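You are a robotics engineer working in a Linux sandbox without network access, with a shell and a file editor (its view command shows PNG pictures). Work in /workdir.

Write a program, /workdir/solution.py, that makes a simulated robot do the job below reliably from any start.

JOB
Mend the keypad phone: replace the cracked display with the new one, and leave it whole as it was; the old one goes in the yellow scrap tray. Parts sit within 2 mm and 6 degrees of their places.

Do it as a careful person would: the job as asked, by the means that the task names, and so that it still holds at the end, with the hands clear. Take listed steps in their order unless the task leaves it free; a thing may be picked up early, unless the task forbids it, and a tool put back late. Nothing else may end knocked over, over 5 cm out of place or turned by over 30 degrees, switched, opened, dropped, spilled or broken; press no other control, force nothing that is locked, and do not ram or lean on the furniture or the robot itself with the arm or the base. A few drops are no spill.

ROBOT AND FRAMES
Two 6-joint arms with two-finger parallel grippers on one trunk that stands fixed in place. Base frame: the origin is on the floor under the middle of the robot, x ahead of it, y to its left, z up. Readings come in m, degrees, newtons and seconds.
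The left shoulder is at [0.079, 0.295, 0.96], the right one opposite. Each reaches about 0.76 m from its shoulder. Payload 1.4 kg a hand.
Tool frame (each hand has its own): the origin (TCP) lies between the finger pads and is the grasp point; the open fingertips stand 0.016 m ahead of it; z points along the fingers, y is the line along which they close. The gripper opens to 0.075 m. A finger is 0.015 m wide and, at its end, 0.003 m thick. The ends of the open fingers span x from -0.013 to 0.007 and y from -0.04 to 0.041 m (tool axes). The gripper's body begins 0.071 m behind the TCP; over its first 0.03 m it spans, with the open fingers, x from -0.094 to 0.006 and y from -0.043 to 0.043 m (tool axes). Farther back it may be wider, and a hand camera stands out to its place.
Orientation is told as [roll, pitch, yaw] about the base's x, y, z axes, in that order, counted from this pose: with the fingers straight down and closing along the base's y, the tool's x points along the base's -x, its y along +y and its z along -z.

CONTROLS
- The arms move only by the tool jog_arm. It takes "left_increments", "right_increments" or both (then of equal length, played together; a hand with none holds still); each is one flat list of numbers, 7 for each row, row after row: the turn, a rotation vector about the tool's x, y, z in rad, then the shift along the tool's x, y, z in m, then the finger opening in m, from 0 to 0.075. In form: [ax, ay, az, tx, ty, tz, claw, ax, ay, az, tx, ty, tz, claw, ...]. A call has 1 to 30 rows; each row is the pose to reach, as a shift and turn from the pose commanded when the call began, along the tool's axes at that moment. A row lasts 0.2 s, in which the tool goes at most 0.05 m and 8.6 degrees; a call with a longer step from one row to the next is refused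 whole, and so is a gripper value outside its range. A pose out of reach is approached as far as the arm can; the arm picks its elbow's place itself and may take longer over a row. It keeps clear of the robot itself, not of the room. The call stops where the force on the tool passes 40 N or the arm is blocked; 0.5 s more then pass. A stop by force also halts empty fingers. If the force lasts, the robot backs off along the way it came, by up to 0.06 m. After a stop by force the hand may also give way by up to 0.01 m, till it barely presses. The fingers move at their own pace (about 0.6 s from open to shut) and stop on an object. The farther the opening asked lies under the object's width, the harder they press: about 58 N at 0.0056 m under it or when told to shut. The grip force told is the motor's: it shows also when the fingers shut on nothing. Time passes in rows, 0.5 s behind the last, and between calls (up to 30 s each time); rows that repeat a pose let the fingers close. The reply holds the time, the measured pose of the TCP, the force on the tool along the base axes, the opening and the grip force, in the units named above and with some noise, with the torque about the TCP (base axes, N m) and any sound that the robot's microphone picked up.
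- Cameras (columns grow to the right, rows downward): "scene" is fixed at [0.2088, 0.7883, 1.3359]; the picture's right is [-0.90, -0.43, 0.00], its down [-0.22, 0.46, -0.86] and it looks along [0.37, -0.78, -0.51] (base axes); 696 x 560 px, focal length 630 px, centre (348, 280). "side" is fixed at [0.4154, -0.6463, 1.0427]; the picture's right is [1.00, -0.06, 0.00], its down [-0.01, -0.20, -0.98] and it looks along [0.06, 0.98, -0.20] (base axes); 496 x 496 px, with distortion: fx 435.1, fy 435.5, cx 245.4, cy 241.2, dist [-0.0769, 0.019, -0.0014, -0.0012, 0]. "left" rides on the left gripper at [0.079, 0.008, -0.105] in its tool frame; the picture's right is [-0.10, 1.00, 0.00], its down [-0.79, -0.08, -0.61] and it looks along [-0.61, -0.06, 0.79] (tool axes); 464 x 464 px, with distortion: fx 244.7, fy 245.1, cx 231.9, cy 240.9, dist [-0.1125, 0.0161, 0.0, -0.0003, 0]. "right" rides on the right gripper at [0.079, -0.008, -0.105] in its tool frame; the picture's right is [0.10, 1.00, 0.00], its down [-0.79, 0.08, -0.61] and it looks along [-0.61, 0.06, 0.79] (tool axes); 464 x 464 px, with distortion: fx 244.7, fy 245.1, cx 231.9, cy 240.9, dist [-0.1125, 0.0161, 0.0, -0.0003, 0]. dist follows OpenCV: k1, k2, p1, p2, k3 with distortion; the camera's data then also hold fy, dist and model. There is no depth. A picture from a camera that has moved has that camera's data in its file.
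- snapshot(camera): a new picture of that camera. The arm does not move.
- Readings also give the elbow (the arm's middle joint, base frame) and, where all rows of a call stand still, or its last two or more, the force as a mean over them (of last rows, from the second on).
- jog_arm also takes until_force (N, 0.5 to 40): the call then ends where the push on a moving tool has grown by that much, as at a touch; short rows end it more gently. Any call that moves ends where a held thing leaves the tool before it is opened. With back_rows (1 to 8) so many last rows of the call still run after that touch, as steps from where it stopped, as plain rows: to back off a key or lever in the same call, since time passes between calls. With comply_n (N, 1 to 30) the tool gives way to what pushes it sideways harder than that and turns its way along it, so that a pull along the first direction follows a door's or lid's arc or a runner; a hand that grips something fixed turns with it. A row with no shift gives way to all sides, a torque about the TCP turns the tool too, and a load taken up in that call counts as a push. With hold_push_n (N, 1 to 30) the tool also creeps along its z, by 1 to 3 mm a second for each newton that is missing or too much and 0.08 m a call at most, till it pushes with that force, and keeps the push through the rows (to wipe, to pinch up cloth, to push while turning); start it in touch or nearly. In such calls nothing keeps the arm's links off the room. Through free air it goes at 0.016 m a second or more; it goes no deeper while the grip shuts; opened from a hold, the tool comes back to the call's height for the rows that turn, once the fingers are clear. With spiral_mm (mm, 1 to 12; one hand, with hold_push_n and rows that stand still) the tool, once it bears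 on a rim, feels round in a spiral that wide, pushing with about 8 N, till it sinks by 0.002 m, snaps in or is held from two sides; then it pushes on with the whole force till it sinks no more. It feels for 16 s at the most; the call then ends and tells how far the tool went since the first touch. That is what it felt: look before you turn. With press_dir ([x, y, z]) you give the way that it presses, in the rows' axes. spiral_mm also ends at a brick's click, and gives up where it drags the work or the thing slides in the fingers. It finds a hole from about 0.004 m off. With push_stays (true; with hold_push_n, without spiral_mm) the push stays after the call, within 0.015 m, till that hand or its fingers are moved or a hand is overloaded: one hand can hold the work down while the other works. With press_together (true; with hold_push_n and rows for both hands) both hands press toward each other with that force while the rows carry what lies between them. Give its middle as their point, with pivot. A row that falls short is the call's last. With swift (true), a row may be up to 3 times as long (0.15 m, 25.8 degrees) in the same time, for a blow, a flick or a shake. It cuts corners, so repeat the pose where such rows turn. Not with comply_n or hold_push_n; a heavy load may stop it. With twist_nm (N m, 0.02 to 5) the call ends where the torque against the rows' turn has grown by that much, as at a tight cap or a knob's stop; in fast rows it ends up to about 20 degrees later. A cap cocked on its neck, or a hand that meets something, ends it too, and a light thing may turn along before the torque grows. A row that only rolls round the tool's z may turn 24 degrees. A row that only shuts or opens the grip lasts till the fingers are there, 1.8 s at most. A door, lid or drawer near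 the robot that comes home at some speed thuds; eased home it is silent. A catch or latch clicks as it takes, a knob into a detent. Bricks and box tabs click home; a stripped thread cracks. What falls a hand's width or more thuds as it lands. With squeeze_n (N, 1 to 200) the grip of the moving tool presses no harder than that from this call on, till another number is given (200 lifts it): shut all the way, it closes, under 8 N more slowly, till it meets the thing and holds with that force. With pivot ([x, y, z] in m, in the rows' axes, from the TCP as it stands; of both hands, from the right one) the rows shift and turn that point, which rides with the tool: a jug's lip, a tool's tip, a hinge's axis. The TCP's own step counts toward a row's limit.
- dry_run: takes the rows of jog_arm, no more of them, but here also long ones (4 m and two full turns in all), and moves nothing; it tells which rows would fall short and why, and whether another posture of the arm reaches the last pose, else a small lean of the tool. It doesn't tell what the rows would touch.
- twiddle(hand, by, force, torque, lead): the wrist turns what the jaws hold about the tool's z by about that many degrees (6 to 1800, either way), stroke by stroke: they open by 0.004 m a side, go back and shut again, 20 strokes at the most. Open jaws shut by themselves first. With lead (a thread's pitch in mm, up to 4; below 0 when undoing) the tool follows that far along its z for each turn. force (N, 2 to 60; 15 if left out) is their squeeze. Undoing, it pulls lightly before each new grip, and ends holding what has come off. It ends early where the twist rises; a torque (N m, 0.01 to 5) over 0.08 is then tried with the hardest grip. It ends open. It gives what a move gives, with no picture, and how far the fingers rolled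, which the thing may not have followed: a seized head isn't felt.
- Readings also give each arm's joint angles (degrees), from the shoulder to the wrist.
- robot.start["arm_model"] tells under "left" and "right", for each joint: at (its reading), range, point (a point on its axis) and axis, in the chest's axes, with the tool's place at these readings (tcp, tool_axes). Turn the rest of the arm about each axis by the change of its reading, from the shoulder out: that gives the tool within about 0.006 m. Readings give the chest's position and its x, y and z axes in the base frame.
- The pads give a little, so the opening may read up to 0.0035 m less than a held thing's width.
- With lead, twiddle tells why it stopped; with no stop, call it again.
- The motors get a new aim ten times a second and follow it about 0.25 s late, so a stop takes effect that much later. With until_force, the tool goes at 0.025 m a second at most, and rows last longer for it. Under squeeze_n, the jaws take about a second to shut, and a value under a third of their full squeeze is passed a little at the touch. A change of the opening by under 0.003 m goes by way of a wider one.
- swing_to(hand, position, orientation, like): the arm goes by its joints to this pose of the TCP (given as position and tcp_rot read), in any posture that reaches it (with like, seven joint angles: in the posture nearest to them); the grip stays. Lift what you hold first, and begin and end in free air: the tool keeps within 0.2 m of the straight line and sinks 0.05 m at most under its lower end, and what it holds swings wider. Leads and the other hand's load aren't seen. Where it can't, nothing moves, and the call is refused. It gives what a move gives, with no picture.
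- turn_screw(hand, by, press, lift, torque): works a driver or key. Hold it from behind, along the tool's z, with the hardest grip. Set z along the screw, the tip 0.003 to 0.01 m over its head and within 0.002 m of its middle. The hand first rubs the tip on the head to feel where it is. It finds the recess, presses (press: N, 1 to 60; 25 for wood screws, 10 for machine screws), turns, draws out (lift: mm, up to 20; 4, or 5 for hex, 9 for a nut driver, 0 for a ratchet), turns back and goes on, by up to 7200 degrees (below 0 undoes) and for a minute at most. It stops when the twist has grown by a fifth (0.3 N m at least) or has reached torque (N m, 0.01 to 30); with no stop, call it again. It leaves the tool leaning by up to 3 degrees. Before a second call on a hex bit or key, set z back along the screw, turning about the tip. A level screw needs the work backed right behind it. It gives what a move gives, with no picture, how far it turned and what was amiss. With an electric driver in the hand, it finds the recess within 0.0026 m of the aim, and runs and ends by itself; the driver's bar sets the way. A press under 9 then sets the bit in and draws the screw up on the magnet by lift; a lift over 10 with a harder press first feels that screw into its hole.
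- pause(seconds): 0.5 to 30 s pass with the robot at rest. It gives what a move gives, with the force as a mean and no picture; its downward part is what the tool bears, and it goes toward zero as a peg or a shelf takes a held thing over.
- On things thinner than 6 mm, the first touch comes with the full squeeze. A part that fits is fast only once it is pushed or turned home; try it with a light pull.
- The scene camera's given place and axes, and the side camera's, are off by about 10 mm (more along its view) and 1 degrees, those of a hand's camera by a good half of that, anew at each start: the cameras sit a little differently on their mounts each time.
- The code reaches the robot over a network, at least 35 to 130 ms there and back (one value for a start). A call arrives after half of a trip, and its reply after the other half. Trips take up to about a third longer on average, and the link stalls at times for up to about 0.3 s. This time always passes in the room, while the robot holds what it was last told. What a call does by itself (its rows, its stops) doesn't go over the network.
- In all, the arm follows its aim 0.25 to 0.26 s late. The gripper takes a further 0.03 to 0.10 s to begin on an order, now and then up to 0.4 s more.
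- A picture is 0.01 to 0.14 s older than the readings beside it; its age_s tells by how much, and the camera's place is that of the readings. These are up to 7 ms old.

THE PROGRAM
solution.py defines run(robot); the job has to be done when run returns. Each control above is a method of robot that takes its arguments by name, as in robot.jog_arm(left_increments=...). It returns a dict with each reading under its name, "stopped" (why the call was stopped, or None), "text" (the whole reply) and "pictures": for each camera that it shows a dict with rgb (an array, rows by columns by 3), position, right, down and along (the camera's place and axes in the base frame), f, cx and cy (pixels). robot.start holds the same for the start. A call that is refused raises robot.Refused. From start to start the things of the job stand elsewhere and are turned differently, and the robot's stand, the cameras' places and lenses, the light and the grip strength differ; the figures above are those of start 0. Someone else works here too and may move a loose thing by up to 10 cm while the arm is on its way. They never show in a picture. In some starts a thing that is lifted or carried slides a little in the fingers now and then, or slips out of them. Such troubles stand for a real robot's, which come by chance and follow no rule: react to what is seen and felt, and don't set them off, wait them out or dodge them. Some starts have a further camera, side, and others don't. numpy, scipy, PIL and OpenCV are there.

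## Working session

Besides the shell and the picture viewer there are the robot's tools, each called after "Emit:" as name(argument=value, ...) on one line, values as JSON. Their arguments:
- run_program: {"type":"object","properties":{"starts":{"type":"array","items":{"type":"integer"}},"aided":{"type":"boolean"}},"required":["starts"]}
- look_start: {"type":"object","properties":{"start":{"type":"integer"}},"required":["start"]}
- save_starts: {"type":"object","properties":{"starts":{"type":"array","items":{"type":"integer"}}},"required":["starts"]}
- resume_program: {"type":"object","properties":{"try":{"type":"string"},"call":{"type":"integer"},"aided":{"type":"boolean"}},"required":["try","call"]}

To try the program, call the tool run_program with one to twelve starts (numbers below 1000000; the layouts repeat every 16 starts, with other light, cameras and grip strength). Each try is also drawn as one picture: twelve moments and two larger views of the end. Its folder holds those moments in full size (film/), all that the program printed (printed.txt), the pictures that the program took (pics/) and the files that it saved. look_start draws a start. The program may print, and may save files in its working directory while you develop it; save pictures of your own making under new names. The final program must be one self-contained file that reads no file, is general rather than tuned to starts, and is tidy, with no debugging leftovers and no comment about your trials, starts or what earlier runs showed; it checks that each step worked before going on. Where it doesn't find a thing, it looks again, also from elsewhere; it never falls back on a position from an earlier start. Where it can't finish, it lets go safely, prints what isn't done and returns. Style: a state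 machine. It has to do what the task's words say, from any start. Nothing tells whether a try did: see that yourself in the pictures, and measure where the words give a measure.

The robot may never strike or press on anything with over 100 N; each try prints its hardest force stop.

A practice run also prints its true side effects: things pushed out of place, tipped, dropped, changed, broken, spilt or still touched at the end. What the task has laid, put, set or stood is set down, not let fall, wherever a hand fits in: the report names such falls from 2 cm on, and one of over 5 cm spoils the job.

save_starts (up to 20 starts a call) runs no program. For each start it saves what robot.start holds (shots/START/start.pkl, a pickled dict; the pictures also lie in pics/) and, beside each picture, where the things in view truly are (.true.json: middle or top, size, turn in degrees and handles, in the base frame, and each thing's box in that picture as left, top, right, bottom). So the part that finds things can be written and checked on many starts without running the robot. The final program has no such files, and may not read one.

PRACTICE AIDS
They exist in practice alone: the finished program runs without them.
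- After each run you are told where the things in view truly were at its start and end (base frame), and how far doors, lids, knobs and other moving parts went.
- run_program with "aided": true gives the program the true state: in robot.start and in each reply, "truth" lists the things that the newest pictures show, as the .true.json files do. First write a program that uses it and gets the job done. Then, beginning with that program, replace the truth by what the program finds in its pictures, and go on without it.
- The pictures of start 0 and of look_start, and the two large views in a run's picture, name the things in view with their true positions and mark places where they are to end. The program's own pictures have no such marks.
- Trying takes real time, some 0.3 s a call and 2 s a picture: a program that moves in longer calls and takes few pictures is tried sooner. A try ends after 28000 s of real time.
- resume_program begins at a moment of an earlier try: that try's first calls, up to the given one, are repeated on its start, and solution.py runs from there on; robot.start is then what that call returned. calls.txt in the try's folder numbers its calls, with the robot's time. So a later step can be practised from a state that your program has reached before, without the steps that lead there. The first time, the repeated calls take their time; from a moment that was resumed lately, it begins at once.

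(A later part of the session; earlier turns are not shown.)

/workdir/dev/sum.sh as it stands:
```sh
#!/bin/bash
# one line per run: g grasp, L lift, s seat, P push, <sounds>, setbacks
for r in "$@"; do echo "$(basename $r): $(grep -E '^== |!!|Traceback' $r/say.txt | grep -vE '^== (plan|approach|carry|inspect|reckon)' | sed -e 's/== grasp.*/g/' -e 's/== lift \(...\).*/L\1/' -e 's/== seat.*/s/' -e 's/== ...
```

```bash
cd /workdir; sed -n 420,900p dev/sol.py
```

```text
        points, tangents, colours = shape.outline((inv(frame) @ self.pose)[:3, 3])
        pixels = self.project(frame, points)
        shown = self.sample(mask, pixels[None], 255)[0] == 0
        shown &= ((pixels > 3) & (pixels < np.array(mask.shape[::-1]) - 4)).all(1)
        points, tangents, pixels, colours = points[shown], tangents[shown], pixels[shown], colours[shown]
        sides = np.round(np.arctan2(tangents[:, 1], tangents[:, 0]) * 2 / np.pi) % 4
        along = self.project(frame, points + .1 * tangents) - pixels
        along /= norm(along, axis=1, keepdims=True) + 1e-12
        normals = along[:, ::-1] * (1, -1)
        if not len(points):
            return points, sides, normals, pixels, np.zeros(0)
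        steps = np.arange(-span - 1, span + 1.01, .5)
        across = pixels[:, None] + normals[:, None] * steps[:, None]
        rgb = sum(self.sample(self.rgb, across + side * along[:, None]) for side in (-1.5, 0, 1.5)) / 3
        profile = (rgb * COLOURS[colours][:, None]).sum(-1)
        slope, middles = (profile[:, 3:] - profile[:, :-3]) / 1.5, steps[3:] - .75
        peaks = (slope[:, 1:-1] >= slope[:, :-2]) & (slope[:, 1:-1] >= slope[:, 2:]) & (slope[:, 1:-1] > 2.5)
        best = 1 + (peaks * slope[:, 1:-1] * np.exp(-.5 * (middles[1:-1] / span) ** 2)).argmax(1)
        before, peak, after = (slope[np.arange(len(best)), best + k] for k in (-1, 0, 1))
        offsets = middles[best] + .25 * (before - after) / np.minimum(before - 2 * peak + after, -1e-6)
        return points, sides, normals, pixels, np.where(peaks.any(1), offsets, np.inf)

    def fit(self, shape, guess, slack, mask):
        """Draw the shape onto the picture's edges; slack tells how far each of its six freedoms may go."""
        change, weight = np.zeros(6), 1 / np.square(slack)
        for span in (5, 4, 3, 2, 2):
            points, _, normals, pixels, offsets = self.match(shape, guess @ twist(change), span, mask)
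            hit = np.isfinite(offsets)
            points, normals = points[hit], normals[hit]
            wanted = (pixels[hit] * normals).sum(1) + offsets[hit]
            for _ in range(3):
                errors = np.array([(self.project(guess @ twist(change + step), points) * normals).sum(1) - wanted
                                   for step in .01 * np.eye(7, 6, -1)])
                slopes = (errors[1:] - errors[0]) / .01
                trusted = slopes / (1 + (errors[0] / max(.6, span / 5)) ** 2)
                change -= np.linalg.solve(trusted @ slopes.T + np.diag(weight), trusted @ errors[0] + weight * change)
        _, sides, _, _, offsets = self.match(shape, guess @ twist(change), 2, mask)
        near = [np.abs(offsets[sides == k]) < 1.5 for k in range(4)]
        missing = sum(side.size for side in near if side.size > 7 and side.mean() <= .3)
        return Sighting(guess @ twist(change), np.sum(np.abs(offsets) < .8), offsets.size, missing <= .1 * offsets.size)

    def locate(self, shape, guess, slack, reach, turn, rests=FLAT, mask=None, allow=None, share=.2, sure=.85):
        """The pose of the shape near guess, or None where not even that share of its edges is found.

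        The search goes from rest to rest, and ends once the share sure of the edges in view fits."""
        mask = self.mask if mask is None else mask
        searches = (self.search(shape, guess, rest, reach, turn, mask) for rest in rests)

        def sightings(starts):
            return [s for s in (self.fit(shape, start, slack, mask) for start in starts)
                    if s.even and s.matched > max(shape.contrast * s.shown, share * len(shape.edges))
                    and self.faces(s.pose) and (allow is None or allow(s.pose))]

        good = []
        for found in map(sightings, chain([[guess]], searches)):
            end_for_end = sightings(s.pose @ pose(yaw=180) for s in found) if turn == 180 else []
            good = sorted(good + found + end_for_end, key=lambda s: s.shown - 3 * s.matched)
            if good and good[0].matched > sure * good[0].shown:
                break
        return good[0].pose if good else None

    def spot(self, fixture, mask):
        """The pose of a fixture anywhere in the picture. Its size tells its distance, and so does the bench."""
        for guess in self.patches(*fixture.patch):
            seen = self.locate(fixture.shape, guess, FAR, fixture.shape.radius / 2, 90,
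                               mask=mask, share=fixture.share, sure=1)
            if seen is not None:
                ray = (seen - self.pose)[:3, 3]
                return pose(*(seen[:3, 3] - ray * seen[2, 3] / ray[2] / 2), yaw_of(seen))
        return None


# ---------------------------------------------------------------- the robot

TOOL = rigid(np.diag([-1, 1, -1]), (0, 0, 15))  # the TCP in the frame of the fingertips
JOINTS = [0, 1, 3, 4, 5, 6]  # the readings that belong to real joints
UPRIGHT = np.array([0, 1, 1, 1, 0, 0], bool)  # the joints that move the hand in the arm's plane
FRICTION = np.array([.22, .6, .35, .4, .35, .35])  # by how much a moving joint trails its aim
STIFFNESS = np.array([1.4, 1.4, 1.4, .17, .17, .17])  # N m for each degree that it trails

# A stretched arm sags and shakes, and a leaning hand brings its camera down to the bench.
Margin = namedtuple('Margin', 'elbow spare lean')  # least bend, least way to a joint's stop, most lean
MOST_ROLL = 58  # the hand is slim at its sides
MARGINS = AMPLE, FAIR, BARE = Margin(52, 8, 33), Margin(44, 5, 36), Margin(36, 3, 38)


class Setback(Exception):
    """A move did not go as meant."""


class Link:
    """Passes calls to the robot and counts the catches that are heard to snap shut and to pop open."""

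    def __init__(self, robot):
        self.robot, self.snaps, self.pops = robot, 0, 0
        self.gains = {name: white_balance(picture) for name, picture in robot.start['pictures'].items()}
        self.fixed_cameras = [name for name in ('scene', 'side') if name in self.gains]

    def call(self, name, **arguments):
        reply = getattr(self.robot, name)(**arguments)
        for text in reply['text'].splitlines():
            if text.startswith('heard'):
                self.snaps += text.count('snap')
                self.pops += text.count('pop')
        return reply

    def picture(self, camera):
        return self.call('snapshot', camera=camera)['pictures'][camera]


class Arm:
    """Kinematics, from the arm model that the robot tells."""

    def __init__(self, start, side):
        model = start['arm_model'][side]
        chest = rigid(np.transpose(start['chest axes']), from_base(start['chest position']))
        self.zero = np.array(model['at'], float)[JOINTS]
        self.limits = np.array(model['range'], float)[JOINTS].T
        self.points = apply(chest, 1000 * np.array(model['point'])[JOINTS])
        self.axes = np.array(model['axis'])[JOINTS] @ chest[:3, :3].T
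        self.axes /= norm(self.axes, axis=1, keepdims=True)
        tip = chest @ rigid(np.transpose(model['tool_axes']), 1000 * np.array(model['tcp'])) @ inv(TOOL)
        self.tip = twist(untwist(tip))

    def forward(self, joints):
        """The hand's pose, and its motion for one degree of each joint."""
        frame, points, axes = np.eye(4), [], []
        for point, axis, angle in zip(self.points, self.axes, joints - self.zero):
            points.append(apply(frame, point))
            axes.append(frame[:3, :3] @ axis)
            turn = rotation(axis * angle)
            frame = frame @ rigid(turn, point - turn @ point)
        frame = frame @ self.tip
        return frame, np.c_[np.radians(np.cross(axes, frame[:3, 3] - points)), axes].T

    def inverse(self, goal, joints):
        """The joint angles for a pose, or None where it is out of reach, as when the elbow comes straight."""
        scale = np.array([1, 1, 1, 5, 5, 5])
        for _ in range(30):
            frame, motion = self.forward(joints)
            error = scale * untwist(rigid(goal[:3, :3] @ frame[:3, :3].T, (goal - frame)[:3, 3]))
            if norm(error) < .005:
                return joints
            if joints[2] < 12:
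                break
            motion = motion * scale[:, None]
            step = np.linalg.solve(motion.T @ motion + .02 * np.eye(6), motion.T @ error)
            joints = np.clip(joints + step * min(1, 20 / np.abs(step).max()), *self.limits)
        return None


class Hand:
    """One arm with its gripper and camera. Its readings are corrected by what the camera sees."""

    def __init__(self, link, side):
        self.link, self.side = link, side
        start = link.robot.start
        self.arm = Arm(start, side)
        self.home = pose(270, 370 if side == 'left' else -320, 200)
        self.lean, self.rise = np.eye(3), 0.0  # corrections; the lean turns with the arm about its shoulder
        self.read(start)
        self.aim, self.opening, self.holding = self.reading, 75.0, None
        view = View(start['pictures'][side], link.gains[side])
        self.nominal_mount = inv(self.reading) @ view.pose
        slack = (10, 10, 10, .6, .6, .6)
        tips = view.locate(fingers(self.width), self.reading, slack, 24, 0, heights(*range(-24, 25, 8)), sure=1)
        self.mount = self.nominal_mount if tips is None else inv(tips) @ view.pose

    def read(self, reply):
        self.angles = reply[self.side + '_joint angles']
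        self.width = 1000 * reply[self.side + '_width']
        turn = Rotation.from_euler('xyz', reply[self.side + '_tcp_rot'], degrees=True).as_matrix()
        self.reading = rigid(turn, from_base(reply[self.side + '_position'])) @ pose(z=-TOOL[2, 3])

    def bearing(self, frame):
        """The turn about the vertical with which the arm points at a pose."""
        x, y = frame[:2, 3] - self.arm.points[0, :2]
        return rotation([0, 0, np.degrees(np.arctan2(y, x))])

    def corrected(self, frame, lean, rise):
        bearing = self.bearing(frame)
        return rigid(bearing @ lean @ bearing.T @ frame[:3, :3], frame[:3, 3] + (0, 0, rise))

    @property
    def pose(self):
        return self.corrected(self.reading, self.lean, self.rise)

    @property
    def joints(self):
        near = np.array(self.angles, float)[JOINTS]
        exact = self.arm.inverse(self.reading, near)
        return near if exact is None else exact

    def solve(self, goal, near):
        return self.arm.inverse(self.corrected(goal, self.lean.T, -self.rise), near)

    def reaches(self, goal, margin=AMPLE):
        pitch, roll = np.degrees(np.abs([np.arctan2(goal[2, 0], goal[2, 2]), np.arcsin(goal[2, 1])]))
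        joints = self.solve(goal, self.arm.zero) if pitch < margin.lean and roll < MOST_ROLL else None
        return joints is not None and joints[2] > margin.elbow and np.abs(joints - self.arm.limits).min() > margin.spare

    def view(self, picture=None):
        picture = picture or self.link.picture(self.side)
        view = View(picture, self.link.gains[self.side])
        self.reading = view.pose @ inv(self.nominal_mount)
        view.pose = self.pose @ self.mount
        finger = np.r_[FINGER, FINGER_ROOT] + (0, self.width / 2, 0)
        outlines = [view.project(self.pose, finger * (1, sign, 1)) for sign in (1, -1)]
        view.mask = view.masked(outlines, 1)
        view.mask[int(min(outline[-2, 1] for outline in outlines)):] = 255
        return view

    def level(self, view, seen):
        """Correct the hand's height and lean by a thing that lies flat on the bench; give its true pose."""
        relative, upward = inv(self.pose) @ seen, self.bearing(self.pose).T @ seen[:3, 2]
        self.lean = rotation(np.degrees(np.cross(upward, (0, 0, 1)))) @ self.lean
        self.rise -= (self.pose @ relative)[2, 3]
        view.pose = self.pose @ self.mount
        return levelled(self.pose @ relative)

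    def anchor_aim(self):
        """Tell the arm to go where it stands, since a stop or a release may shift its aim unseen."""
        self.aim = self.reading
        turn = Rotation.from_matrix(self.aim[:3, :3]).as_euler('xyz', degrees=True)
        place = ((self.aim @ TOOL)[:3, 3] + (0, 0, BENCH)) / 1000
        try:
            self.read(self.link.call('swing_to', hand=self.side, position=place.tolist(),
                                     orientation=turn.tolist(), like=list(self.angles)))
        except self.link.robot.Refused:
            pass

    def send(self, aims, **options):
        """Play these aims, one a row."""
        aims = [aim for start, goal in zip([self.aim] + aims, aims) for aim in line(start, goal, 35)]
        for first in range(0, len(aims), 30):
            rows, batch = [], aims[first:first + 30]
            for aim in batch:
                step = untwist(inv(self.aim @ TOOL) @ aim @ TOOL)
                rows += [*np.radians(step[3:]), *(step[:3] / 1000), self.opening / 1000]
            reply = self.link.call('jog_arm', **{self.side + '_increments': [float(v) for v in rows]}, **options)
            self.read(reply)
            self.aim = batch[-1]
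            if reply['stopped']:
                self.anchor_aim()
                raise Setback(f'the arm stopped: {reply["stopped"]}')
            if self.holding and abs(self.width - self.holding.hold.width) > 3.5:
                raise Setback(f'the {self.holding.name} left the fingers')

    def course(self, path):
        """The joint angles now and at each of these poses, or None if one is out of reach."""
        joints = [self.joints]
        for goal in path:
            joints.append(self.solve(goal, joints[-1]))
            if joints[-1] is None:
                return None
        return np.array(joints)

    def arc(self, goal):
        """Poses on the way to goal along which all joints turn evenly."""
        start, end = self.joints, self.solve(goal, self.arm.zero)
        if end is None:
            raise Setback('a pose is out of reach')
        course = np.linspace(start, end, int(np.abs(end - start).max() / 3) + 2)[1:]
        return [self.corrected(self.arm.forward(joints)[0], self.lean, self.rise) for joints in course]

    def follow(self, path, fine=False):
        """Go through these poses, each joint's aim leading by as much as friction holds it back.

        In a fine move the sideways joints get there early and are shaken free of their friction."""
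        joints, count = self.course(path), len(path)
        if joints is None:
            raise Setback('a pose is out of reach')
        aims = joints[1:] + FRICTION * np.clip(np.diff(joints, axis=0) * count / .25, -1, 1)
        if fine:
            rows = np.arange(1, count + 1)
            shake = (-1.0) ** rows * (1.7 - 1.3 * rows / count) * (rows < count)
            aims = np.where(UPRIGHT, aims, joints[np.minimum(2 * rows, count)] + np.outer(shake, FRICTION))
        self.send([self.arm.forward(aim)[0] for aim in aims])

    def move(self, goal, stride=12):
        self.follow(line(self.pose, goal, stride))

    def creep(self, goal):
        self.follow(line(self.pose, goal, max(1.5, norm((goal - self.pose)[:3, 3]) / 16), 7), fine=True)

    def nudge(self, shift):
        self.send(line(self.aim, pose(*shift) @ self.aim, 2, 2))

    def press(self, force, wiggle=0.0):
        """Push straight down with this force, and circle the aim by wiggle."""
        joints = self.joints
        torques = -force * np.degrees(self.arm.forward(joints)[1][2]) / 1000
        aim = self.arm.forward(joints + torques / STIFFNESS)[0]
        circling = [pose(wiggle * np.cos(a), wiggle * np.sin(a)) @ aim for a in np.arange(8) * np.pi / 2]
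        self.send(line(self.aim, aim, 4) + (circling + [aim] if wiggle else []))

    def relax(self):
        self.press(-.5)

    def touch_down(self):
        """Sink with a light push until something bears the hand, and rest there."""
        for _ in range(20):
            height = self.pose[2, 3]
            self.press(5)
            if self.pose[2, 3] > height - 1.5:
                break
        self.relax()

    def grip(self, opening, squeeze=None):
        self.opening = opening
        self.send([self.aim] * 2, **({'squeeze_n': squeeze} if squeeze else {}))

    def still_holds(self):
        """Shut the fingers again, since a stop may have halted them, and see whether they meet the part."""
        try:
            self.grip(self.opening)
        except Setback:
            return False
        return True


# ---------------------------------------------------------------- the things on the bench

class Thing:
    """Has a name, a shape and, once it is found, a pose."""

    def distance(self, frame):
        """Level distance of a pose from the thing's bounding box."""
        point = (inv(self.pose) @ frame)[:2, 3]
        return norm(np.maximum(np.abs(point) - self.shape.size[:2] / 2, 0))


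class Fixture(Thing):
    """A thing that lies flat on the bench. It is spotted by a patch: colour, height and range of area."""

    def __init__(self, name, shape, patch, share=.4):
        self.name, self.shape, self.patch, self.pose = name, shape, patch, None
        self.share = share  # so many of its edges tell it from its like, and how it is turned


# A way to hold a part: where along it and how turned, the least, best and most height of the fingertips
# above its bottom, and the fingers' opening when they come, hold and leave, and as it is asked of them.
Hold = namedtuple('Hold', 'x turn least depth most coming width leaving asked')
COVER_HOLDS = Hold(0, 0, .8, 4.2, 6.3, 66, 47.2, 66, 35), Hold(-18, 0, -3, 4.5, 7, 15, 26.8, 15, 33)
FRAME_HOLDS = Hold(18, 0, 0, 2.7, 4, 53, 39.1, 53, 27), Hold(27, 0, -3, 1.5, 3.5, 14, 24.5, 14, 31)
KEYPAD_HOLDS = Hold(0, 0, 0, 2.6, 4.8, 50, 35, 46, 23), Hold(0, 90, 0, 3, 4.8, 55, 45, 53, 33)
CROSSWISE = Hold(0, 90, -3, 1.5, 3, 44, 35, 42, 23)
OLD_HOLDS = Hold(0, 0, -3, 1.7, 3, 42, 33, 39, 21), CROSSWISE
NEW_HOLDS = Hold(0, 0, .3, 2.1, 3.1, 42, 33, 39, 21), CROSSWISE


class Part(Thing):
    """A part of the phone. Its place is kept relative to the fixture or the hand that bears it.

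    Only its first hold will do in the phone; the other, from within or crosswise, is for tight places."""

    def __init__(self, name, looks, holds, seat, squeeze, clear, catches=1):
        self.name, self.looks, self.holds, self.catches = name, looks, holds, catches
        self.shape, self.hold = looks[0], holds[0]
        self.seat = seat  # its pose in the vice
        self.squeeze = squeeze
        self.clear = clear  # the height above its seat from which on nothing touches it
        self.base, self.offset, self.fast = None, np.eye(4), False

    @property
    def pose(self):
        return self.base.pose @ self.offset

    def put(self, base, frame):
        self.base, self.offset, self.fast = base, inv(base.pose) @ frame, False

    def fasten(self, vice):
        self.base, self.offset, self.fast = vice, self.seat, True


def grip_pose(hold, tilt=0, turn=0):
    """The hand's pose in the part's frame, with the fingers tilted forward."""
    return pose(hold.x, 0, hold.depth + 6.7 * abs(np.sin(np.radians(tilt))), hold.turn + turn, -tilt)


# ---------------------------------------------------------------- the job

Step = namedtuple('Step', 'part fixture')
Choice = namedtuple('Choice', 'tilt hand grip')

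HIGH, LOW = 63, 48  # heights of the fingertips on their way: over the phone, and elsewhere
TILTS = (0, 4, 8, 12, 16, 20, 24, 28, -10, -20, -30)
PUSHES = (6, 9, 12)  # rising forces with which a part is pushed home
MOST_TRIES = 14  # for each step
MOST_RETURNS = 3  # to an earlier step


class Job:
    """The state machine. Each state is a method that returns the next state, or None at the end."""

    def __init__(self, robot):
        self.link = Link(robot)
        self.hands = [Hand(self.link, 'left'), Hand(self.link, 'right')]
        self.hand = self.hands[0]
        self.vice = Fixture('phone', CLOSED_PHONE, (RED, 40, 1500, 11000))
        self.mat = Fixture('ribbed mat', RIBBED_MAT, (GREEN, 2, 12000, 60000))
        self.spares = Fixture('spares mat', SPARES_MAT, (GREEN, 2, 2500, 11000), share=.7)
        self.tray = Fixture('scrap tray', TRAY, (YELLOW, 14, 3000, 24000), share=.65)
        self.fixtures = [self.vice, self.mat, self.spares, self.tray]
        self.cover = Part('cover', [COVER], COVER_HOLDS, pose(0, 0, 33), 45, 11)
        self.frame = Part('display frame', [FRAME, BARE_FRAME], FRAME_HOLDS, pose(0, 0, 35), 35, 6)
        self.keypad = Part('keypad', [KEYPAD], KEYPAD_HOLDS, self.frame.seat @ POCKET, 25, 5, catches=0)
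        self.old = Part('cracked display', [OLD_DISPLAY, DISPLAY_BACK], OLD_HOLDS, pose(26, 0, 35), 25, 4)
        self.new = Part('new display', [NEW_DISPLAY, DISPLAY_BACK], NEW_HOLDS, pose(26, 0, 35), 25, 4)
        self.parts = [self.cover, self.keypad, self.frame, self.old, self.new]
        self.steps = [Step(self.cover, self.mat), Step(self.frame, self.mat), Step(self.old, self.tray),
                      Step(self.new, self.vice), Step(self.frame, self.vice), Step(self.cover, self.vice)]
        self.tries = self.returns = 0
        self.misses = []  # the holds that failed on the part where it lies now
        self.excess = 0.0  # by how much the fingertips have proved to reach deeper there than they seem to
        self.grip = None  # the hand's planned pose in the frame of the part
        self.margins = MARGINS  # those that are good enough for putting the part down
        self.stopover = None  # a free place beside a fixture, where one grip cannot do the whole way

    def run(self):
        state = self.survey
        while state:
            try:
                state = state()
            except (Setback, self.link.robot.Refused) as setback:
                print(f'Setback: {setback}.')
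                self.tries += 1
                state = None if state == self.finish else self.recover if self.tries < MOST_TRIES else self.finish
        for step in self.steps:
            print(f'Not done: the {step.part.name} is not put in its place on the {step.fixture.name}.')

    @property
    def part(self):
        return self.steps[0].part

    # ---- seeing

    def placed_parts(self):
        """The keypad has no place of its own while it lies in its pocket."""
        return [part for part in self.parts if part.base]

    def loose_parts(self):
        """Those that lie about, other than the one in turn."""
        return [part for part in self.placed_parts() if part is not self.part and not part.fast]

    def part_mask(self, view):
        """Hides the other loose parts, save the display frame, on which the keypad may lie."""
        hidden = [part for part in self.loose_parts() if (self.part, part) != (self.keypad, self.frame)]
        return view.without(hidden)

    def extent(self):
        """The nearest and the farthest x of the things on the bench."""
        xs = [apply(fixture.pose, fixture.shape.corners)[:, 0] for fixture in self.fixtures]
        return np.min(xs), np.max(xs)

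    def gap(self, points):
        """The least height of these points over the bench and all that is on it, save the part in turn."""
        gaps = [points[:, 2]]
        for thing in self.fixtures + [part for part in self.placed_parts() if part is not self.part]:
            x, y, z = apply(inv(thing.pose), points).T
            gaps += [z[(x0 < x) & (x < x1) & (y0 < y) & (y < y1)] - top
                     for (x0, x1), (y0, y1), (_, top) in thing.shape.boxes]
        return np.concatenate(gaps).min()

    def nearest_fixture(self, frame):
        return min(self.fixtures, key=lambda fixture: fixture.distance(frame))

    def spot(self, views, fixture):
        """Look for a fixture all over these pictures, and take the mean of the places where it shows."""
        held = [self.hand.holding] if self.hand.holding else []
        found = [seen for seen in (view.spot(fixture, view.without(held)) for view in views) if seen is not None]
        if found:
            fixture.pose = pose(*np.mean(found, 0)[:2, 3], 0, yaw_of(found[0]))
        return bool(found)

    def wide_views(self):
        """Views of the whole bench, each from another place."""
        for camera in self.link.fixed_cameras:
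            yield View(self.link.picture(camera), self.link.gains[camera])
        for y in (150, 330, -30, -200):
            outlook = pose(370, y, 180)
```

```bash
cd /workdir; sed -n 900,1384p dev/sol.py
```

```text
            outlook = pose(370, y, 180)
            hands = [self.hand] if self.hand.holding else self.hands
            hand = next((hand for hand in hands if hand.reaches(outlook)), None)
            if hand:
                self.use(hand)
                self.travel(outlook)
                yield hand.view()

    def look(self, widely=False):
        """Take a picture with the working hand, and find the held part and the nearest fixture in it."""
        hand = self.hand
        view = hand.view()
        if hand.holding:
            self.see_held(view, hand.holding)
        fixture = self.nearest_fixture(hand.pose)
        mask = view.without(self.placed_parts())
        for area in WIDE_AREAS if widely else CLOSE_AREAS:
            seen = view.locate(fixture.shape, fixture.pose, NEAR, *area, mask=mask)
            if seen is not None:
                fixture.pose = hand.level(view, seen)
                return view, fixture
        return view, None

    def see_neighbours(self, view, known):
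        """Find the other fixtures that lie close to the hand."""
        mask = view.without(self.placed_parts())
        for fixture in self.fixtures:
            if fixture is not known and fixture.distance(self.hand.pose) < 80:
                seen = view.locate(fixture.shape, fixture.pose, NEAR, *WIDE_AREAS[0], mask=mask, share=.35)
                if seen is not None:
                    fixture.pose = pose(*seen[:2, 3], 0, yaw_of(seen))

    def see_held(self, view, part):
        seen = view.locate(part.shape, part.pose, HELD, 15, 4, heights(0, -3, 3))
        if seen is not None:
            part.put(self.hand, seen)

    def see_part(self, view, slack=LYING, reach=12, turn=4, rests=FLAT):
        """Find the part that is in turn, near where it should be."""
        part = self.part
        seen = view.locate(part.shape, part.pose, slack, reach, turn, rests, self.part_mask(view))
        if seen is not None:
            self.note(seen)
        return seen is not None

    def see_lost(self, view, centre):
        """Find the part anywhere round centre, however it lies."""
        part, mask = self.part, self.part_mask(view)
        for shape in part.looks:
            seen = view.locate(shape, centre, FALLEN, 120, 180, shape.rests(), mask, share=.7, sure=.9,
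                               allow=lambda frame: shape.check(view, frame) and self.may_lie(frame))
            if seen is not None:
                part.shape = shape
                self.note(seen)
                return True
        return False

    def note(self, seen):
        """Keep where the part in turn was seen. One that is fast in the phone is best told by the vice."""
        part = self.part
        if not (part.fast and np.abs(apply(seen - part.pose, part.shape.corners)).max() < 4):
            part.put(self.nearest_fixture(seen), seen)

    def may_lie(self, frame):
        """Whether the part would rest on something, and short of the leaflet with its pictures of the parts."""
        gap = self.gap(apply(frame, grid(*self.part.shape.size[:2] - 8)))
        return -6 - self.part.shape.size[2] < gap < 6 and frame[0, 3] < self.extent()[1] + 20

    def seat_error(self):
        return untwist(inv(self.vice.pose @ self.part.seat) @ self.part.pose)

    def grip_error(self):
        return (inv(self.part.pose) @ self.hand.pose - self.grip)[:3, 3]

    def caught(self):
        """Whether the part's catch, if it has one, was heard to take, and all that popped to take again."""
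        return self.link.snaps >= self.link.pops + self.part.catches

    def arrived(self):
        """Whether the part lies where this step wants it. In the phone, no catch may have popped on its way in."""
        fixture, place = self.steps[0].fixture, self.part.pose
        if fixture is self.vice:
            limits = (2, 2, 3.5, 4, 4, 4) if self.part.catches else (1.2, 1.2, 1.8, 3, 3, 2)
            return self.caught() and not self.link.pops and (np.abs(self.seat_error()) < limits).all()
        if fixture is self.mat:
            return any(apart(place, perch) < 15 for perch in self.perches())
        inside = np.abs((inv(fixture.pose) @ place)[:2, 3]) < fixture.shape.size[:2] / 2 - 15
        return inside.all() and place[2, 3] < 15

    # ---- moving

    def clearance(self, frame):
        return HIGH if self.vice.pose is None or self.vice.distance(frame) < 45 else LOW

    def above(self, frame):
        return raised(frame, max(22, self.clearance(frame) - frame[2, 3]))

    def kept_clear(self, path):
        return [raised(frame, max(0, self.clearance(frame) - frame[2, 3])) for frame in path]

    def travel(self, goal):
        """Rise clear, then go to goal on a low way that passes over everything."""
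        hand = self.hand
        clearance = self.clearance(hand.pose)
        if hand.pose[2, 3] < clearance - 6:
            hand.move(raised(hand.pose, clearance - hand.pose[2, 3]))
        if hand.pose[2, 3] < clearance - 15:
            raise Setback('the hand does not come clear')
        way = self.kept_clear(line(hand.pose, goal, 22))
        hand.follow(self.kept_clear(hand.arc(goal)) if hand.course(way) is None else way)

    def withdraw(self):
        hand = self.hand
        if apart(hand.pose, hand.home) > 30:
            hand.move(raised(hand.pose, max(0, HIGH - hand.pose[2, 3])))
            self.travel(hand.home)

    def use(self, hand):
        if hand is not self.hand:
            self.withdraw()
            self.hand = hand

    def release(self):
        """Note that the hand no longer bears its part, which then settles level."""
        part, self.hand.holding = self.hand.holding, None
        lowest = apply(part.pose, part.shape.corners)[:, 2].min()
        part.put(self.nearest_fixture(part.pose), pose(*part.pose[:2, 3], lowest, yaw_of(part.pose)))

    def back_off(self, opening):
        """Loosen the fingers, take the push off them, loosen them further and rise."""
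        hand = self.hand
        overhead = self.above(hand.pose)
        hand.grip(opening)
        hand.anchor_aim()
        hand.grip(np.clip(hand.width + np.copysign(14, opening - self.part.hold.width), 0, 75))
        hand.move(overhead, 5)

    def let_go(self):
        """Open while the hand still pushes, since the least pull may undo a catch."""
        self.release()
        self.back_off(self.part.hold.leaving)

    # ---- planning

    def perches(self):
        """The part's free places on the ribbed mat, if it has any."""
        spots = {self.cover: [(0, RIBS[2].y, 10.5)], self.frame: [(0, RIBS[1].y, 13.6)],
                 self.keypad: [(0, RIBS[0].y, 14), *product((78, -78), (0, -75), [2])]}.get(self.part, ())
        places = (self.mat.pose @ pose(*spot) for spot in spots)
        return [place for place in places if all(part.distance(place) > 30 for part in self.loose_parts())]

    def goals(self):
        """The poses in which the part may end this step. In the tray its nose is up where the reach calls for it."""
        fixture = self.steps[0].fixture
        if fixture is self.tray:
            return [rigid(hand.bearing(fixture.pose), fixture.pose[:3, 3])
                    @ pose(-12, 0, 6 + 18 * np.sin(np.radians(pitch)), 0, -pitch)
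                    for pitch, hand in product(range(0, 37, 4), self.hands)]
        return self.perches() if fixture is self.mat else [fixture.pose @ self.part.seat]

    def has_room(self, place, spare=0):
        """Whether the part and the fingertips would rest on bare bench, with nothing higher than a mat near by."""
        size = self.part.shape.size[:2] + 2 * spare
        return all(self.gap(apply(place, grid(*size + extra))) > -top for extra, top in (((0, 14), 1), ((26, 34), 3)))

    def free_places(self):
        """Poses among the things on the bench where the part may rest, from halfway to its goal outward."""
        front = self.extent()[0] + self.part.shape.radius
        middle = (self.part.pose + self.steps[0].fixture.pose) / 2
        spots = [self.vice.pose @ pose(x, y) for x in range(-160, 21, 20) for y in range(-330, 331, 20)]
        spots = sorted((spot for spot in spots if spot[0, 3] > front), key=lambda spot: apart(spot, middle))
        places = (spot @ pose(yaw=yaw) for spot in spots for yaw in (0, -30, 30, -60, 60, -90, 90))
        return chain(self.perches(), (place for place in places if self.has_room(place, 4)))

    def drawback(self, hold):
        """Grows with how far the fingers would run into things, and with the hold's misses so far."""
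        tips = fingers(hold.coming).edges[:, :3]
        clash = -self.gap(apply(self.part.pose @ grip_pose(hold), tips))
        return max(clash, 0) + .7 * self.misses.count(hold) + 2 * self.part.holds.index(hold)

    def workable(self, hand, frame, margin):
        return hand.reaches(frame, margin) and hand.reaches(self.above(frame), margin)

    def fitting(self, choices, places, margin):
        """Those grips that work with the part at one of the places."""
        return (c for c in choices if any(self.workable(c.hand, place @ c.grip, margin) for place in places))

    def choices(self, hold):
        hands = sorted(self.hands, key=lambda hand: hand is not self.hand)
        return [Choice(tilt, hand, grip_pose(hold, tilt, turn)) for tilt, hand, turn in product(TILTS, hands, (0, 180))]

    def choose_way(self, hold, margin):
        """The least tilted grip for the whole way, else the best one to a stopover, and that place."""
        part, goals = self.part, self.goals()
        takes = list(self.fitting(self.choices(hold), [part.pose], margin))
        if hold is part.holds[0] or self.steps[0].fixture is not self.vice:
            for choice in self.fitting(takes, goals, margin):
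                return choice, None
        return self.choose_stopover(takes, margin)

    def choose_stopover(self, takes, margin):
        """The best of these grips, and a free place to which it brings the part for another grip to go on."""
        gives, ways = list(self.fitting(self.choices(self.part.holds[0]), self.goals(), margin)), []
        for place in self.free_places() if takes and gives else ():
            first = next(self.fitting(takes, [place], margin), None)
            second = first and next(self.fitting(gives, [place], margin), None)
            if second:
                ways.append((np.hypot(first.tilt, second.tilt), first, place))
            if len(ways) == 70:
                break
        return min(ways, key=lambda way: way[0])[1:] if ways else None

    def stop_at(self, place):
        fixture = None if place is None else self.nearest_fixture(place)
        self.stopover = fixture and (fixture, inv(fixture.pose) @ place)

    def goal(self):
        """Where the held part is to go, or None if this hand cannot bring it there."""
        goals = [self.stopover[0].pose @ self.stopover[1]] if self.stopover else self.goals()
        return next((goal for margin in (MARGINS if self.stopover else self.margins) for goal in goals
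                     if self.workable(self.hand, goal @ inv(self.part.offset), margin)), None)

    # ---- states

    def survey(self):
        pictures = self.link.robot.start['pictures']
        views = [hand.view(pictures[hand.side]) for hand in self.hands]
        views += [View(pictures[name], self.link.gains[name]) for name in self.link.fixed_cameras]
        for hand in self.hands:
            hand.anchor_aim()
        self.hand = self.hands[1]
        self.use(self.hands[0])
        missing = [f for f in self.fixtures if not self.spot(views, f)]
        for view in self.wide_views() if missing else ():
            missing = [f for f in missing if not self.spot([view], f)]
            if not missing:
                break
        if missing:
            print('Not found:', ', '.join(f.name for f in missing))
            return self.finish
        self.vice.shape = VICE
        for part in (self.cover, self.frame, self.old):
            part.fasten(self.vice)
        square = pose(*self.spares.pose[:2, 3], 14, (yaw_of(self.spares.pose) + 45) % 90 - 45)
        self.new.put(self.spares, square)
        return self.plan

    def plan(self):
        part = self.part
        self.tries += 1
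        if self.tries > MOST_TRIES:
            return self.finish
        if part is self.new and part.shape is DISPLAY_BACK:
            print(f'The {part.name} lies face down.')
            return self.finish
        holds = part.holds[:1] if part.fast else sorted(part.holds, key=self.drawback)
        for hold, (rank, margin) in product(holds, enumerate(MARGINS)):
            way = self.choose_way(hold, margin)
            if way:
                (_, hand, grip), place = way
                part.hold, self.grip, self.margins = hold, raised(grip, self.excess), MARGINS[:rank + 2]
                self.stop_at(place)
                self.use(hand)
                return self.approach
        print(f'No hand reaches the {part.name} and its place.')
        return self.finish

    def approach(self):
        hand, part = self.hand, self.part
        expected = part.pose
        hand.anchor_aim()
        hand.opening = part.hold.coming
        self.travel(raised(self.above(expected @ self.grip), 8))
        view, _ = self.look(widely=True)
        if not self.see_part(view, LYING, 25, 10, heights(0, 5, -5)):
            return self.search
        if part.shape is FRAME and not bears_keypad(view, part.pose):
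            return self.fetch_keypad
        moved = untwist(inv(expected) @ part.pose)
        if norm(moved[:3]) > 30 or norm(moved[3:]) > 12:
            return self.plan
        return self.grasp if self.workable(hand, part.pose @ self.grip, self.margins[-1]) else self.plan

    def grasp(self):
        hand, part, hold = self.hand, self.part, self.part.hold
        self.misses.append(hold)
        for height in (12, 1.5):
            hand.creep(part.pose @ raised(self.grip, height))
            if not self.see_part(self.look()[0]):
                return self.search
        if (np.abs(self.grip_error()) > (5, max(3.5, abs(hold.coming - hold.width) / 2 - 1), 7)).any():
            return self.plan
        for _ in range(4):
            if self.grip_error()[2] > .7:
                hand.nudge(-.65 * self.grip_error()[2] * part.pose[:3, 2])
        if hold.least >= 0:
            hand.relax()
        hand.grip(hold.asked, part.squeeze)
        if abs(hand.width - hold.width) < (1 if hold is part.holds[0] else 2.5):
            view, _ = self.look()
            if ((self.see_part(view, PINCHED) or self.see_part(view, FALLEN))
                    and hold.least < hold.depth + self.grip_error()[2] < hold.most):
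                self.misses, self.excess = [], 0.0
                return self.lift
        elif hand.width > hold.width + 3 and hold is part.holds[0]:
            self.excess = min(2.0, self.excess + np.clip(hold.depth + self.grip_error()[2] - 1, 0, 1))
        self.back_off(hold.coming)
        return self.plan

    def lift(self):
        """Draw the part straight up, out of its catches if it has any."""
        hand, part = self.hand, self.part
        start, stride = hand.pose, 2 if part.fast else 3
        part.put(hand, part.pose)
        hand.holding = part
        hand.move(raised(start, 24), stride)
        for _ in range(4):
            if hand.pose[2, 3] > start[2, 3] + 10:
                return self.reckon
            hand.nudge((0, 0, 10))
        self.let_go()
        return self.plan

    def reckon(self):
        """If more catches have popped than snapped, the part beneath has come loose and must be seated anew."""
        beneath = {self.cover: self.frame, self.keypad: self.frame, self.frame: self.new}.get(self.part)
        if beneath and self.steps[0].fixture is self.vice and self.link.pops > self.link.snaps:
            if self.returns < MOST_RETURNS:
                self.steps[:0] = [Step(self.part, self.mat), Step(beneath, self.vice)]
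                self.returns, self.stopover = self.returns + 1, None
            else:
                print(f'Not sure that all is fast under the {self.part.name}.')
        self.link.snaps = self.link.pops = 0
        return self.carry

    def carry(self):
        hand, part, fixture = self.hand, self.part, self.steps[0].fixture
        for _ in range(4):
            goal = self.goal()
            if goal is None:
                break
            self.travel(self.above(goal @ inv(part.offset)))
            view, found = self.look(widely=True)
            if self.stopover:
                self.see_neighbours(view, found)
                if self.goal() is None or not (self.goal()[2, 3] > 5 or self.has_room(self.goal())):
                    break
                return self.set_down
            if found is not fixture:
                if not any(self.spot([view], fixture) for view in chain([view], self.wide_views())):
                    break
            elif self.goal() is not None and apart(self.goal(), part.pose) < 20:
                return self.seat if fixture is self.vice else self.set_down
        return self.divert

    def divert(self):
        """Choose a stopover for the held part, since its way is barred."""
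        self.tries += 1
        held = [Choice(0, self.hand, inv(self.part.offset))]
        for margin in MARGINS if self.tries < MOST_TRIES else ():
            way = self.choose_stopover(held, margin)
            if way:
                self.stop_at(way[1])
                return self.carry
        return self.finish

    def set_down(self):
        hand, part, fixture = self.hand, self.part, self.steps[0].fixture
        for height in (12, 0):
            goal = self.goal()
            if goal is None:
                raise Setback(f'the place for the {part.name} is out of reach')
            hand.creep(raised(goal, height) @ inv(part.offset))
            if height and self.look()[1] is not fixture and not self.stopover:
                raise Setback(f'the {fixture.name} is not where it was')
        hand.touch_down()
        self.let_go()
        return self.inspect

    def seat(self):
        """Bring the part just over its seat, square and centred."""
        hand, part = self.hand, self.part
        lead = np.zeros(2)
        for _ in range(5):
            hand.creep(self.vice.pose @ part.seat @ pose(*lead, part.clear) @ inv(part.offset))
            found = self.look()[1]
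            error = self.seat_error()
            if found is self.vice and norm(error[:2]) < 1.4 and abs(error[5]) < 1.5:
                return self.push_home
            lead = np.clip(lead - .4 * error[:2], -2, 2)
            hand.move(raised(hand.pose, part.clear + 16 - error[2]), 4)
        raise Setback(f'the {part.name} does not line up with its seat')

    def push_home(self):
        """Push until the catch snaps. Where it does not, the fingertips may be in the way: grip anew."""
        hand, part = self.hand, self.part
        if self.seat_error()[2] > 5:
            hand.creep(self.vice.pose @ part.seat @ inv(part.offset))
        for force in PUSHES:
            hand.press(force, 2)
            if self.caught() or self.seat_error()[2] > 3:
                break
        if force > PUSHES[0]:
            hand.press(PUSHES[0])
        if not self.caught():
            self.look()
            if (np.abs(self.seat_error()) > (1.7, 1.7, 5, 5, 5, 2)).any():
                raise Setback(f'the {part.name} catches on its way down')
        self.let_go()
        return self.inspect

    def inspect(self):
        """Look at the part that was let go."""
        view, _ = self.look(widely=True)
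        if not (self.see_part(view, LYING, 20, 15, heights(0, -5))
                or self.see_part(view, FALLEN, 40, 30, heights(0, -8))):
            return self.search
        return self.judge

    def judge(self):
        """Take the part up again unless it is where it belongs."""
        if self.part.shape is BARE_FRAME and not self.keypad.base:
            return self.fetch_keypad
        return self.advance if self.arrived() else self.plan

    def fetch_keypad(self):
        """The keypad has left its pocket: park it, and put it back when the display frame is seated."""
        self.frame.shape = BARE_FRAME
        self.keypad.put(self.frame.base, self.frame.pose @ POCKET)
        self.steps.insert(self.steps.index(Step(self.frame, self.vice)) + 1, Step(self.keypad, self.vice))
        self.steps.insert(0, Step(self.keypad, self.mat))
        self.tries, self.stopover = 0, None
        return self.inspect

    def advance(self):
        part, fixture = self.steps.pop(0)
        if fixture is self.vice and part is self.keypad:
            self.keypad.base, self.frame.shape = None, FRAME
        elif fixture is self.vice:
            part.fasten(self.vice)
        self.tries = self.link.snaps = self.link.pops = 0
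        self.stopover = None
        return self.plan if self.steps else self.finish

    def recover(self):
        """After a setback: go on if the part is still held, now and then with a new grip, else look where it is."""
        if not self.part.base:
            return self.survey
        if self.hand.holding and self.hand.still_holds():
            return self.carry if self.tries % 4 else self.divert
        if self.hand.holding:
            self.release()
        if abs(self.hand.width - self.hand.opening) > 1:
            self.back_off(self.part.hold.coming)
        return self.search

    def search(self):
        """Look for the part from higher up, from several sides of the place where it was last."""
        part = self.part
        last = pose(*part.pose[:2, 3], 0, yaw_of(part.pose))
        for x, y in ((0, 0), (0, 90), (0, -90), (-90, 0), (80, 0)):
            centre = pose(x, y) @ last
            outlooks = [pose(centre[0, 3] - back, centre[1, 3], 90, 0, -tilt)
                        for back, tilt in ((0, 0), (20, 10), (40, 20), (80, 25), (140, 25))]
            choice = next(((h, o) for o in outlooks for h in (self.hand, *self.hands) if h.reaches(o)), None)
            if choice:
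                self.use(choice[0])
                self.travel(choice[1])
                self.hand.grip(75)
                if self.see_lost(self.look(widely=True)[0], centre):
                    return self.judge
        print(f'The {part.name} is not to be found.')
        return self.finish

    def finish(self):
        """Put down what is still held and take the hand away."""
        if self.hand.holding:
            self.hand.touch_down()
            self.let_go()
        self.withdraw()
        return None


def run(robot):
    Job(robot).run()
```

```bash
cd /workdir; ls; ls runs | tail -12; dev/sum.sh runs/050* | cut -c1-600; cat dev/say.sh; cat dev/mk.sh; cat dev/trace.py
```

```text
dev
pics
runs
shots
solution.py
start0
049_start179
049_start180
049_start181
049_start192
050_start182
050_start183
050_start184
050_start186
050_start187
050_start188
050_start190
050_start191
050_start182:  g Lcov <pop> d | g Ldis <pop> {DROP 8 of 11} {LOST} SEARCH {FOUND  ribbed [-15, -52, 9, -28, -1, -4]} {ALT} {fetch_keypad display frame} g g Lkey d | {ALT} g Ldis d | g Ldis s P <snap> <pop> g <snap> Ldis <pop> s P <snap> | g g g Lkey s P | g Ldis <pop> {DROP 6 of 11} {LOST} SEARCH {FOUND  ribbed [-28, -94, 6, 15, 0, -9]} g Ldis d | g Ldis {DROP 2 of 11} {LOST} SEARCH {FOUND  ribbed [-14, -41, 9, -15, 0, -4]} g Ldis s P <snap> | g g Ldis <pop> {DROP 9 of 11} {LOST} SEARCH {FOUND  ribbed [-9, -37, 1, -1, 0, -2]} {ALT} g Ldis d | g Ldis {DROP 8 of 11} {LOST} SEARCH {FOUND  phone [
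050_start183:  g Lcov <pop> d | g Ldis <pop> {DROP 9 of 11} {LOST} SEARCH {FOUND  ribbed [-2, 0, 12, 0, 0, -1]} | g Ldis {DROP 5 of 11} {LOST} SEARCH {FOUND  ribbed [8, -110, 9, 20, 3, -6]} g Ldis s P <snap> | g g Ldis <pop> {DROP 1 of 11} {LOST} SEARCH {FOUND  phone [-4, 8, 39, -3, 0, 0]} g Ldis d | g Ldis {DROP 9 of 11} {LOST} SEARCH {FOUND  phone [-18, 38, 20, -46, -6, -5]} {ALT} g Ldis d {fetch_keypad display frame} g Lkey d | g Ldis s P <snap> | g Lkey s P | g Ldis <pop> {DROP 2 of 11} {LOST} SEARCH {FOUND  phone [-22, 48, 9, -15, -1, -4]} {ALT} g Ldis d | g Ldis {DROP 4 of 11} {LOST} SEA
050_start184:  g Lcov <pop> d | g Ldis <pop> {DROP 10 of 14} {LOST} SEARCH {FOUND  ribbed [-4, -72, 11, 0, 0, 3]} g Ldis d | g Ldis {DROP 6 of 13} {LOST} SEARCH {FOUND  ribbed [-7, -141, 2, 6, 1, 7]} g Ldis s P <snap> | g Ldis <pop> {DROP 5 of 13} {LOST} SEARCH {FOUND  phone [23, 109, 0, 0, 0, -6]} g Ldis d | g Ldis {DROP 8 of 13} {LOST} SEARCH {FOUND  phone [21, 104, 0, -1, 2, -5]} g Ldis s P <snap> | g Ldis <pop> {DROP 9 of 13} {LOST} SEARCH {FOUND  ribbed [-3, -74, 11, 0, 0, 3]} g Ldis d | g {fetch_keypad display frame} g Lkey d {the ribbed mat is not where it was.} d {the ribbed mat is not
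050_start186:  g Lcov <pop> d | g Ldis <pop> {DROP 4 of 11} {LOST} SEARCH {FOUND  ribbed [62, -110, 3, -3, 0, 14]} g {ALT} g Ldis d | g Ldis {DROP 5 of 11} {LOST} SEARCH {FOUND  ribbed [42, -100, 11, 20, 1, 12]} g Ldis s P <snap> | g Ldis <pop> {DROP 7 of 10} {LOST} SEARCH {FOUND  phone [4, 56, 8, -7, 2, 0]} g {ALT} g Ldis d | g Ldis {DROP 9 of 11} {LOST} SEARCH {FOUND  phone [-5, 46, 10, -7, 1, 1]} {ALT} g Ldis d g Ldis s P <snap> | g Ldis <pop> {DROP 6 of 11} {LOST} SEARCH {FOUND  ribbed [46, -80, 9, 0, 7, 11]} g Ldis d | g Ldis {DROP 9 of 11} {LOST} SEARCH {FOUND  phone [-2, 5, 38, -2, 0, -
050_start187:  g Lcov <pop> d | g Ldis <pop> {DROP 3 of 11} {LOST} SEARCH {FOUND  phone [-10, 68, 6, -18, -2, -2]} g g g {ALT} {fetch_keypad display frame} g g g g Lkey d | g {ALT} g Ldis d {the ribbed mat is not where it was.} d {the ribbed mat is not where it was.} {divert display frame} d | g Ldis s P {the display frame catches on its way down.} s P <snap> | g Lkey s P | g Ldis <pop> {DROP 7 of 11} {LOST} SEARCH {FOUND  ribbed [38, -69, 8, 2, 8, 8]} g Ldis d | g Ldis {DROP 5 of 11} {LOST} SEARCH {FOUND  ribbed [51, -98, 9, 16, 0, 10]} g Ldis s P <snap> | g Ldis <pop> {DROP 2 of 11} {LOST} S
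050_start188:  g Lcov <pop> d | g g Ldis <pop> {DROP 5 of 13} {LOST} SEARCH {FOUND  ribbed [66, -144, -5, -1, 0, 1]} g g {ALT} g Ldis d | g Ldis {DROP 2 of 13} {LOST} SEARCH {FOUND  ribbed [17, -45, 2, 0, 0, -1]} g Ldis s P <snap> | g Ldis <pop> {DROP 3 of 13} {LOST} SEARCH {FOUND  phone [-21, 72, 4, -15, 0, -1]} g g g Ldis d | g Ldis {DROP 8 of 13} {LOST} SEARCH {FOUND  phone [-34, 97, 1, 0, 2, -2]} g g g {ALT} g Ldis d g Ldis s P {the display frame catches on its way down.} {divert display frame} d {fetch_keypad display frame} g Lkey d | g Ldis s P <snap> | g Lkey s P g Lkey s P | g Ldis <po
050_start190:  g Lcov <pop> d | g Ldis <pop> {DROP 10 of 12} {LOST} SEARCH {FOUND  ribbed [-13, -29, 1, 0, 0, -1]} {ALT} g Ldis d | g Ldis {DROP 1 of 12} {LOST} SEARCH {FOUND  ribbed [-8, -12, 10, 17, 2, -6]} g Ldis s P <snap> | g Ldis <pop> {DROP 5 of 12} {LOST} SEARCH {FOUND  ribbed [-35, -127, 0, 6, 1, -11]} g SEARCH {FOUND  ribbed [-37, -129, 4, 4, 2, -12]} {fetch_keypad display frame} g Lkey d | g g Ldis d {the ribbed mat is not where it was.} d {the ribbed mat is not where it was.} {divert display frame} d | g Ldis s P <snap> | g Lkey s P | g Ldis <pop> {DROP 2 of 12} {LOST} SEARCH {FOUN
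050_start191:  g Lcov <pop> d | g Ldis <pop> {DROP 6 of 12} {LOST} SEARCH {FOUND  ribbed [-17, -110, 2, 0, 0, 6]} {ALT} g Ldis d | g Ldis {DROP 10 of 12} {LOST} SEARCH {FOUND  phone [-3, 37, 20, -45, -5, -3]} {fetch_keypad display frame} SEARCH {The keypad is not to be found.} END {Not done: the keypad is not put in its place on the ribbed mat.} {Not done: the display frame is not put in its place on the phone.} {Not done: the keypad is not put in its place on the phone.} {Not done: the display frame is not put in its place on the ribbed mat.} {Not done: the display frame is not put in its pla
#!/bin/bash
# say.sh RUN from to
awk -v a=$2 -v b=$3 '/^[0-9]+ /{n=$1} /^ +[0-9]+ [A-Z]/{n=$1} n>=a && n<=b' /workdir/runs/$1/say.txt | sed -e 's/grip \[.*rise/rise/' -e 's/  */ /g' -e 's/\[ /[/g' -e 's/ \]/]/g' | cut -c1-150
#!/bin/bash
cd /workdir; cat dev/sol.py "$@" > solution.py; python3 -c "import solution"


# ======== dev tracing
import sys as _sys, pickle as _pickle, time as _time
np.set_printoptions(precision=1, suppress=True, linewidth=220)
_LOG, _N, _J = [], [0], []
def _say(*a):
    with open('say.txt', 'a') as f: _print(*a, file=f)
_print = print
def print(*a):
    _say('==', *a)
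    if not a[0].startswith('Setback'): _print(*a)
def _wrap(name):
    f = getattr(Job, name)
    def g(self):
        _say('==', name, self.part.name if self.steps else ''); return f(self)
    setattr(Job, name, g)
for _n in 'survey plan approach grasp lift carry reckon fetch_keypad divert set_down seat push_home inspect advance recover search finish'.split(): _wrap(_n)
def _who():
    f, o = _sys._getframe(2), []
    while f and f.f_code.co_name != 'run':
        if not f.f_code.co_name.startswith(('_', '<')) and f.f_code.co_name not in ('send', 'follow'): o.append(f.f_code.co_name)
        f = f.f_back
    return '.'.join(o[::-1][-2:])
def _six(T): return np.r_[T[:3, 3], Rotation.from_matrix(T[:3, :3]).as_euler('xyz', degrees=True)].round(1)
_call = Link.call
def _c(self, name, **k):
    _N[0] += 1
    try: r = _call(self, name, **k)
    except Exception as e:
        _say(_N[0], 'REFUSED', name, e); raise
    self.last = r
    h = [l for l in r['text'].splitlines() if 'heard' in l or 'out of reach' in l]
    if h or r.get('stopped'): _say('   !!', _N[0], name, h, r.get('stopped'))
    if name == 'swing_to': _say(_N[0], 'swing', np.array(k['position']) * 1000, np.array(k['orientation']), '->', np.array(r[k['hand'] + '_position']) * 1000, r[k['hand'] + '_tcp_rot'], r['time_s'])
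    if r.get('truth'): _LOG.append(dict(kind='truth', n=_N[0], truth=r['truth']))
    return r
Link.call = _c
_send, _follow = Hand.send, Hand.follow
def _f(self, path, fine=False):
    self._goal = path[-1]; self._q0 = self.joints
    _follow(self, path, fine)
def _s(self, aims, **k):
    g = self.__dict__.pop('_goal', None); w = _who()
    try: _send(self, aims, **k)
    finally:
        r = self.link.last
        if self.side + '_wrist_force' in r:
            _say(_N[0], self.side[0], w, 't', r['time_s'], _six(self.pose), '' if g is None else 'err ' + str(_six(inv(levelled(g)) @ self.pose)[:3] - _six(inv(levelled(g)) @ g)[:3]), 'lag', (self.reading - self.aim)[:3, 3], 'F', r[self.side + '_wrist_force'], 'w', round(self.width, 1), 'el', round(self.angles[3]))
            if g is not None: _LOG.append(dict(kind='move', n=_N[0], who=w, side=self.side, q0=self._q0, q=self.joints, qg=self.solve(g, self.joints), qa=self.arm.inverse(self.aim, self.joints), rows=len(aims)))
Hand.send, Hand.follow = _s, _f
_locate, _fit = View.locate, View.fit
_FITS = []
def _ft(self, *a):
    r = _fit(self, *a); _FITS.append(r); return r
def _l(self, shape, guess, slack, reach=0, turn=0, heights=FLAT, mask=None, allow=None, **k):
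    k.update(mask=mask, allow=allow)
    _FITS.clear(); t = _time.time(); r = _locate(self, shape, guess, slack, reach, turn, heights, **k)
    b = next((s for s in _FITS if s.pose is r), None) or max(_FITS, key=lambda s: 3 * s.matched - s.shown)
    name = next((n for n, v in globals().items() if v is shape), 'fingers')
    _say('     ', _N[0], name, 'reach', reach, 'OK' if r is not None else 'FAIL', f'{b.matched}/{b.shown}' + ('' if b.even else ' uneven') + f' x{len(_FITS)}', 'd', _six(inv(guess) @ b.pose), round(_time.time() - t, 1))
    _LOG.append(dict(kind='fit', n=_N[0], name=name, cam=self.pose.copy(), guess=guess, pose=b.pose, ok=r is not None, slack=slack, mask=np.packbits((self.mask if k.get('mask') is None else k['mask']) > 0), matched=b.matched, shown=b.shown))
    return r
View.locate, View.fit = _l, _ft
_se = Job.seat_error
def _e(self):
    r = _se(self); _say('      seat error', r); return r
Job.seat_error = _e
_sp = Job.see_part
def _p(self, *a, **k):
    r = _sp(self, *a, **k)
    if self.grip is not None and r: _say('      hand in part', _six(inv(self.part.pose) @ self.hand.pose), 'grip', _six(self.grip), 'rise', round(self.hand.rise, 1), 'lean', _six(rigid(self.hand.lean, 0))[3:])
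    return r
Job.see_part = _p
_sh = Job.see_held
def _h(self, view, part):
    _sh(self, view, part); _say('      held', _six(inv(part.offset)))
Job.see_held = _h
_sl = Job.see_lost
def _lo(self, *a):
    r = _sl(self, *a); p = self.part
    if r: _say('== FOUND', 'BACK' if p.shape is DISPLAY_BACK else '', p.base.name[:6], _six(p.offset).round().astype(int).tolist())
    return r
Job.see_lost = _lo
_ap = Job.approach
def _a(self):
    p = self.part; _say('      hold', p.holds.index(p.hold), [round(self.drawback(h), 1) for h in p.holds], self.hand.side, _six(self.grip), 'stop', self.stopover and (self.stopover[0].name, _six(self.stopover[1])))
    if p.hold is not p.holds[0]: _say('== ALT')
    return _ap(self)
Job.approach = _a
def run(robot):
    try:
        _J.append(Job(robot)); _J[0].run()
    except Exception:
        import traceback; _say(traceback.format_exc()); raise
    finally:
        _pickle.dump(_LOG, open('log.pkl', 'wb'))
```

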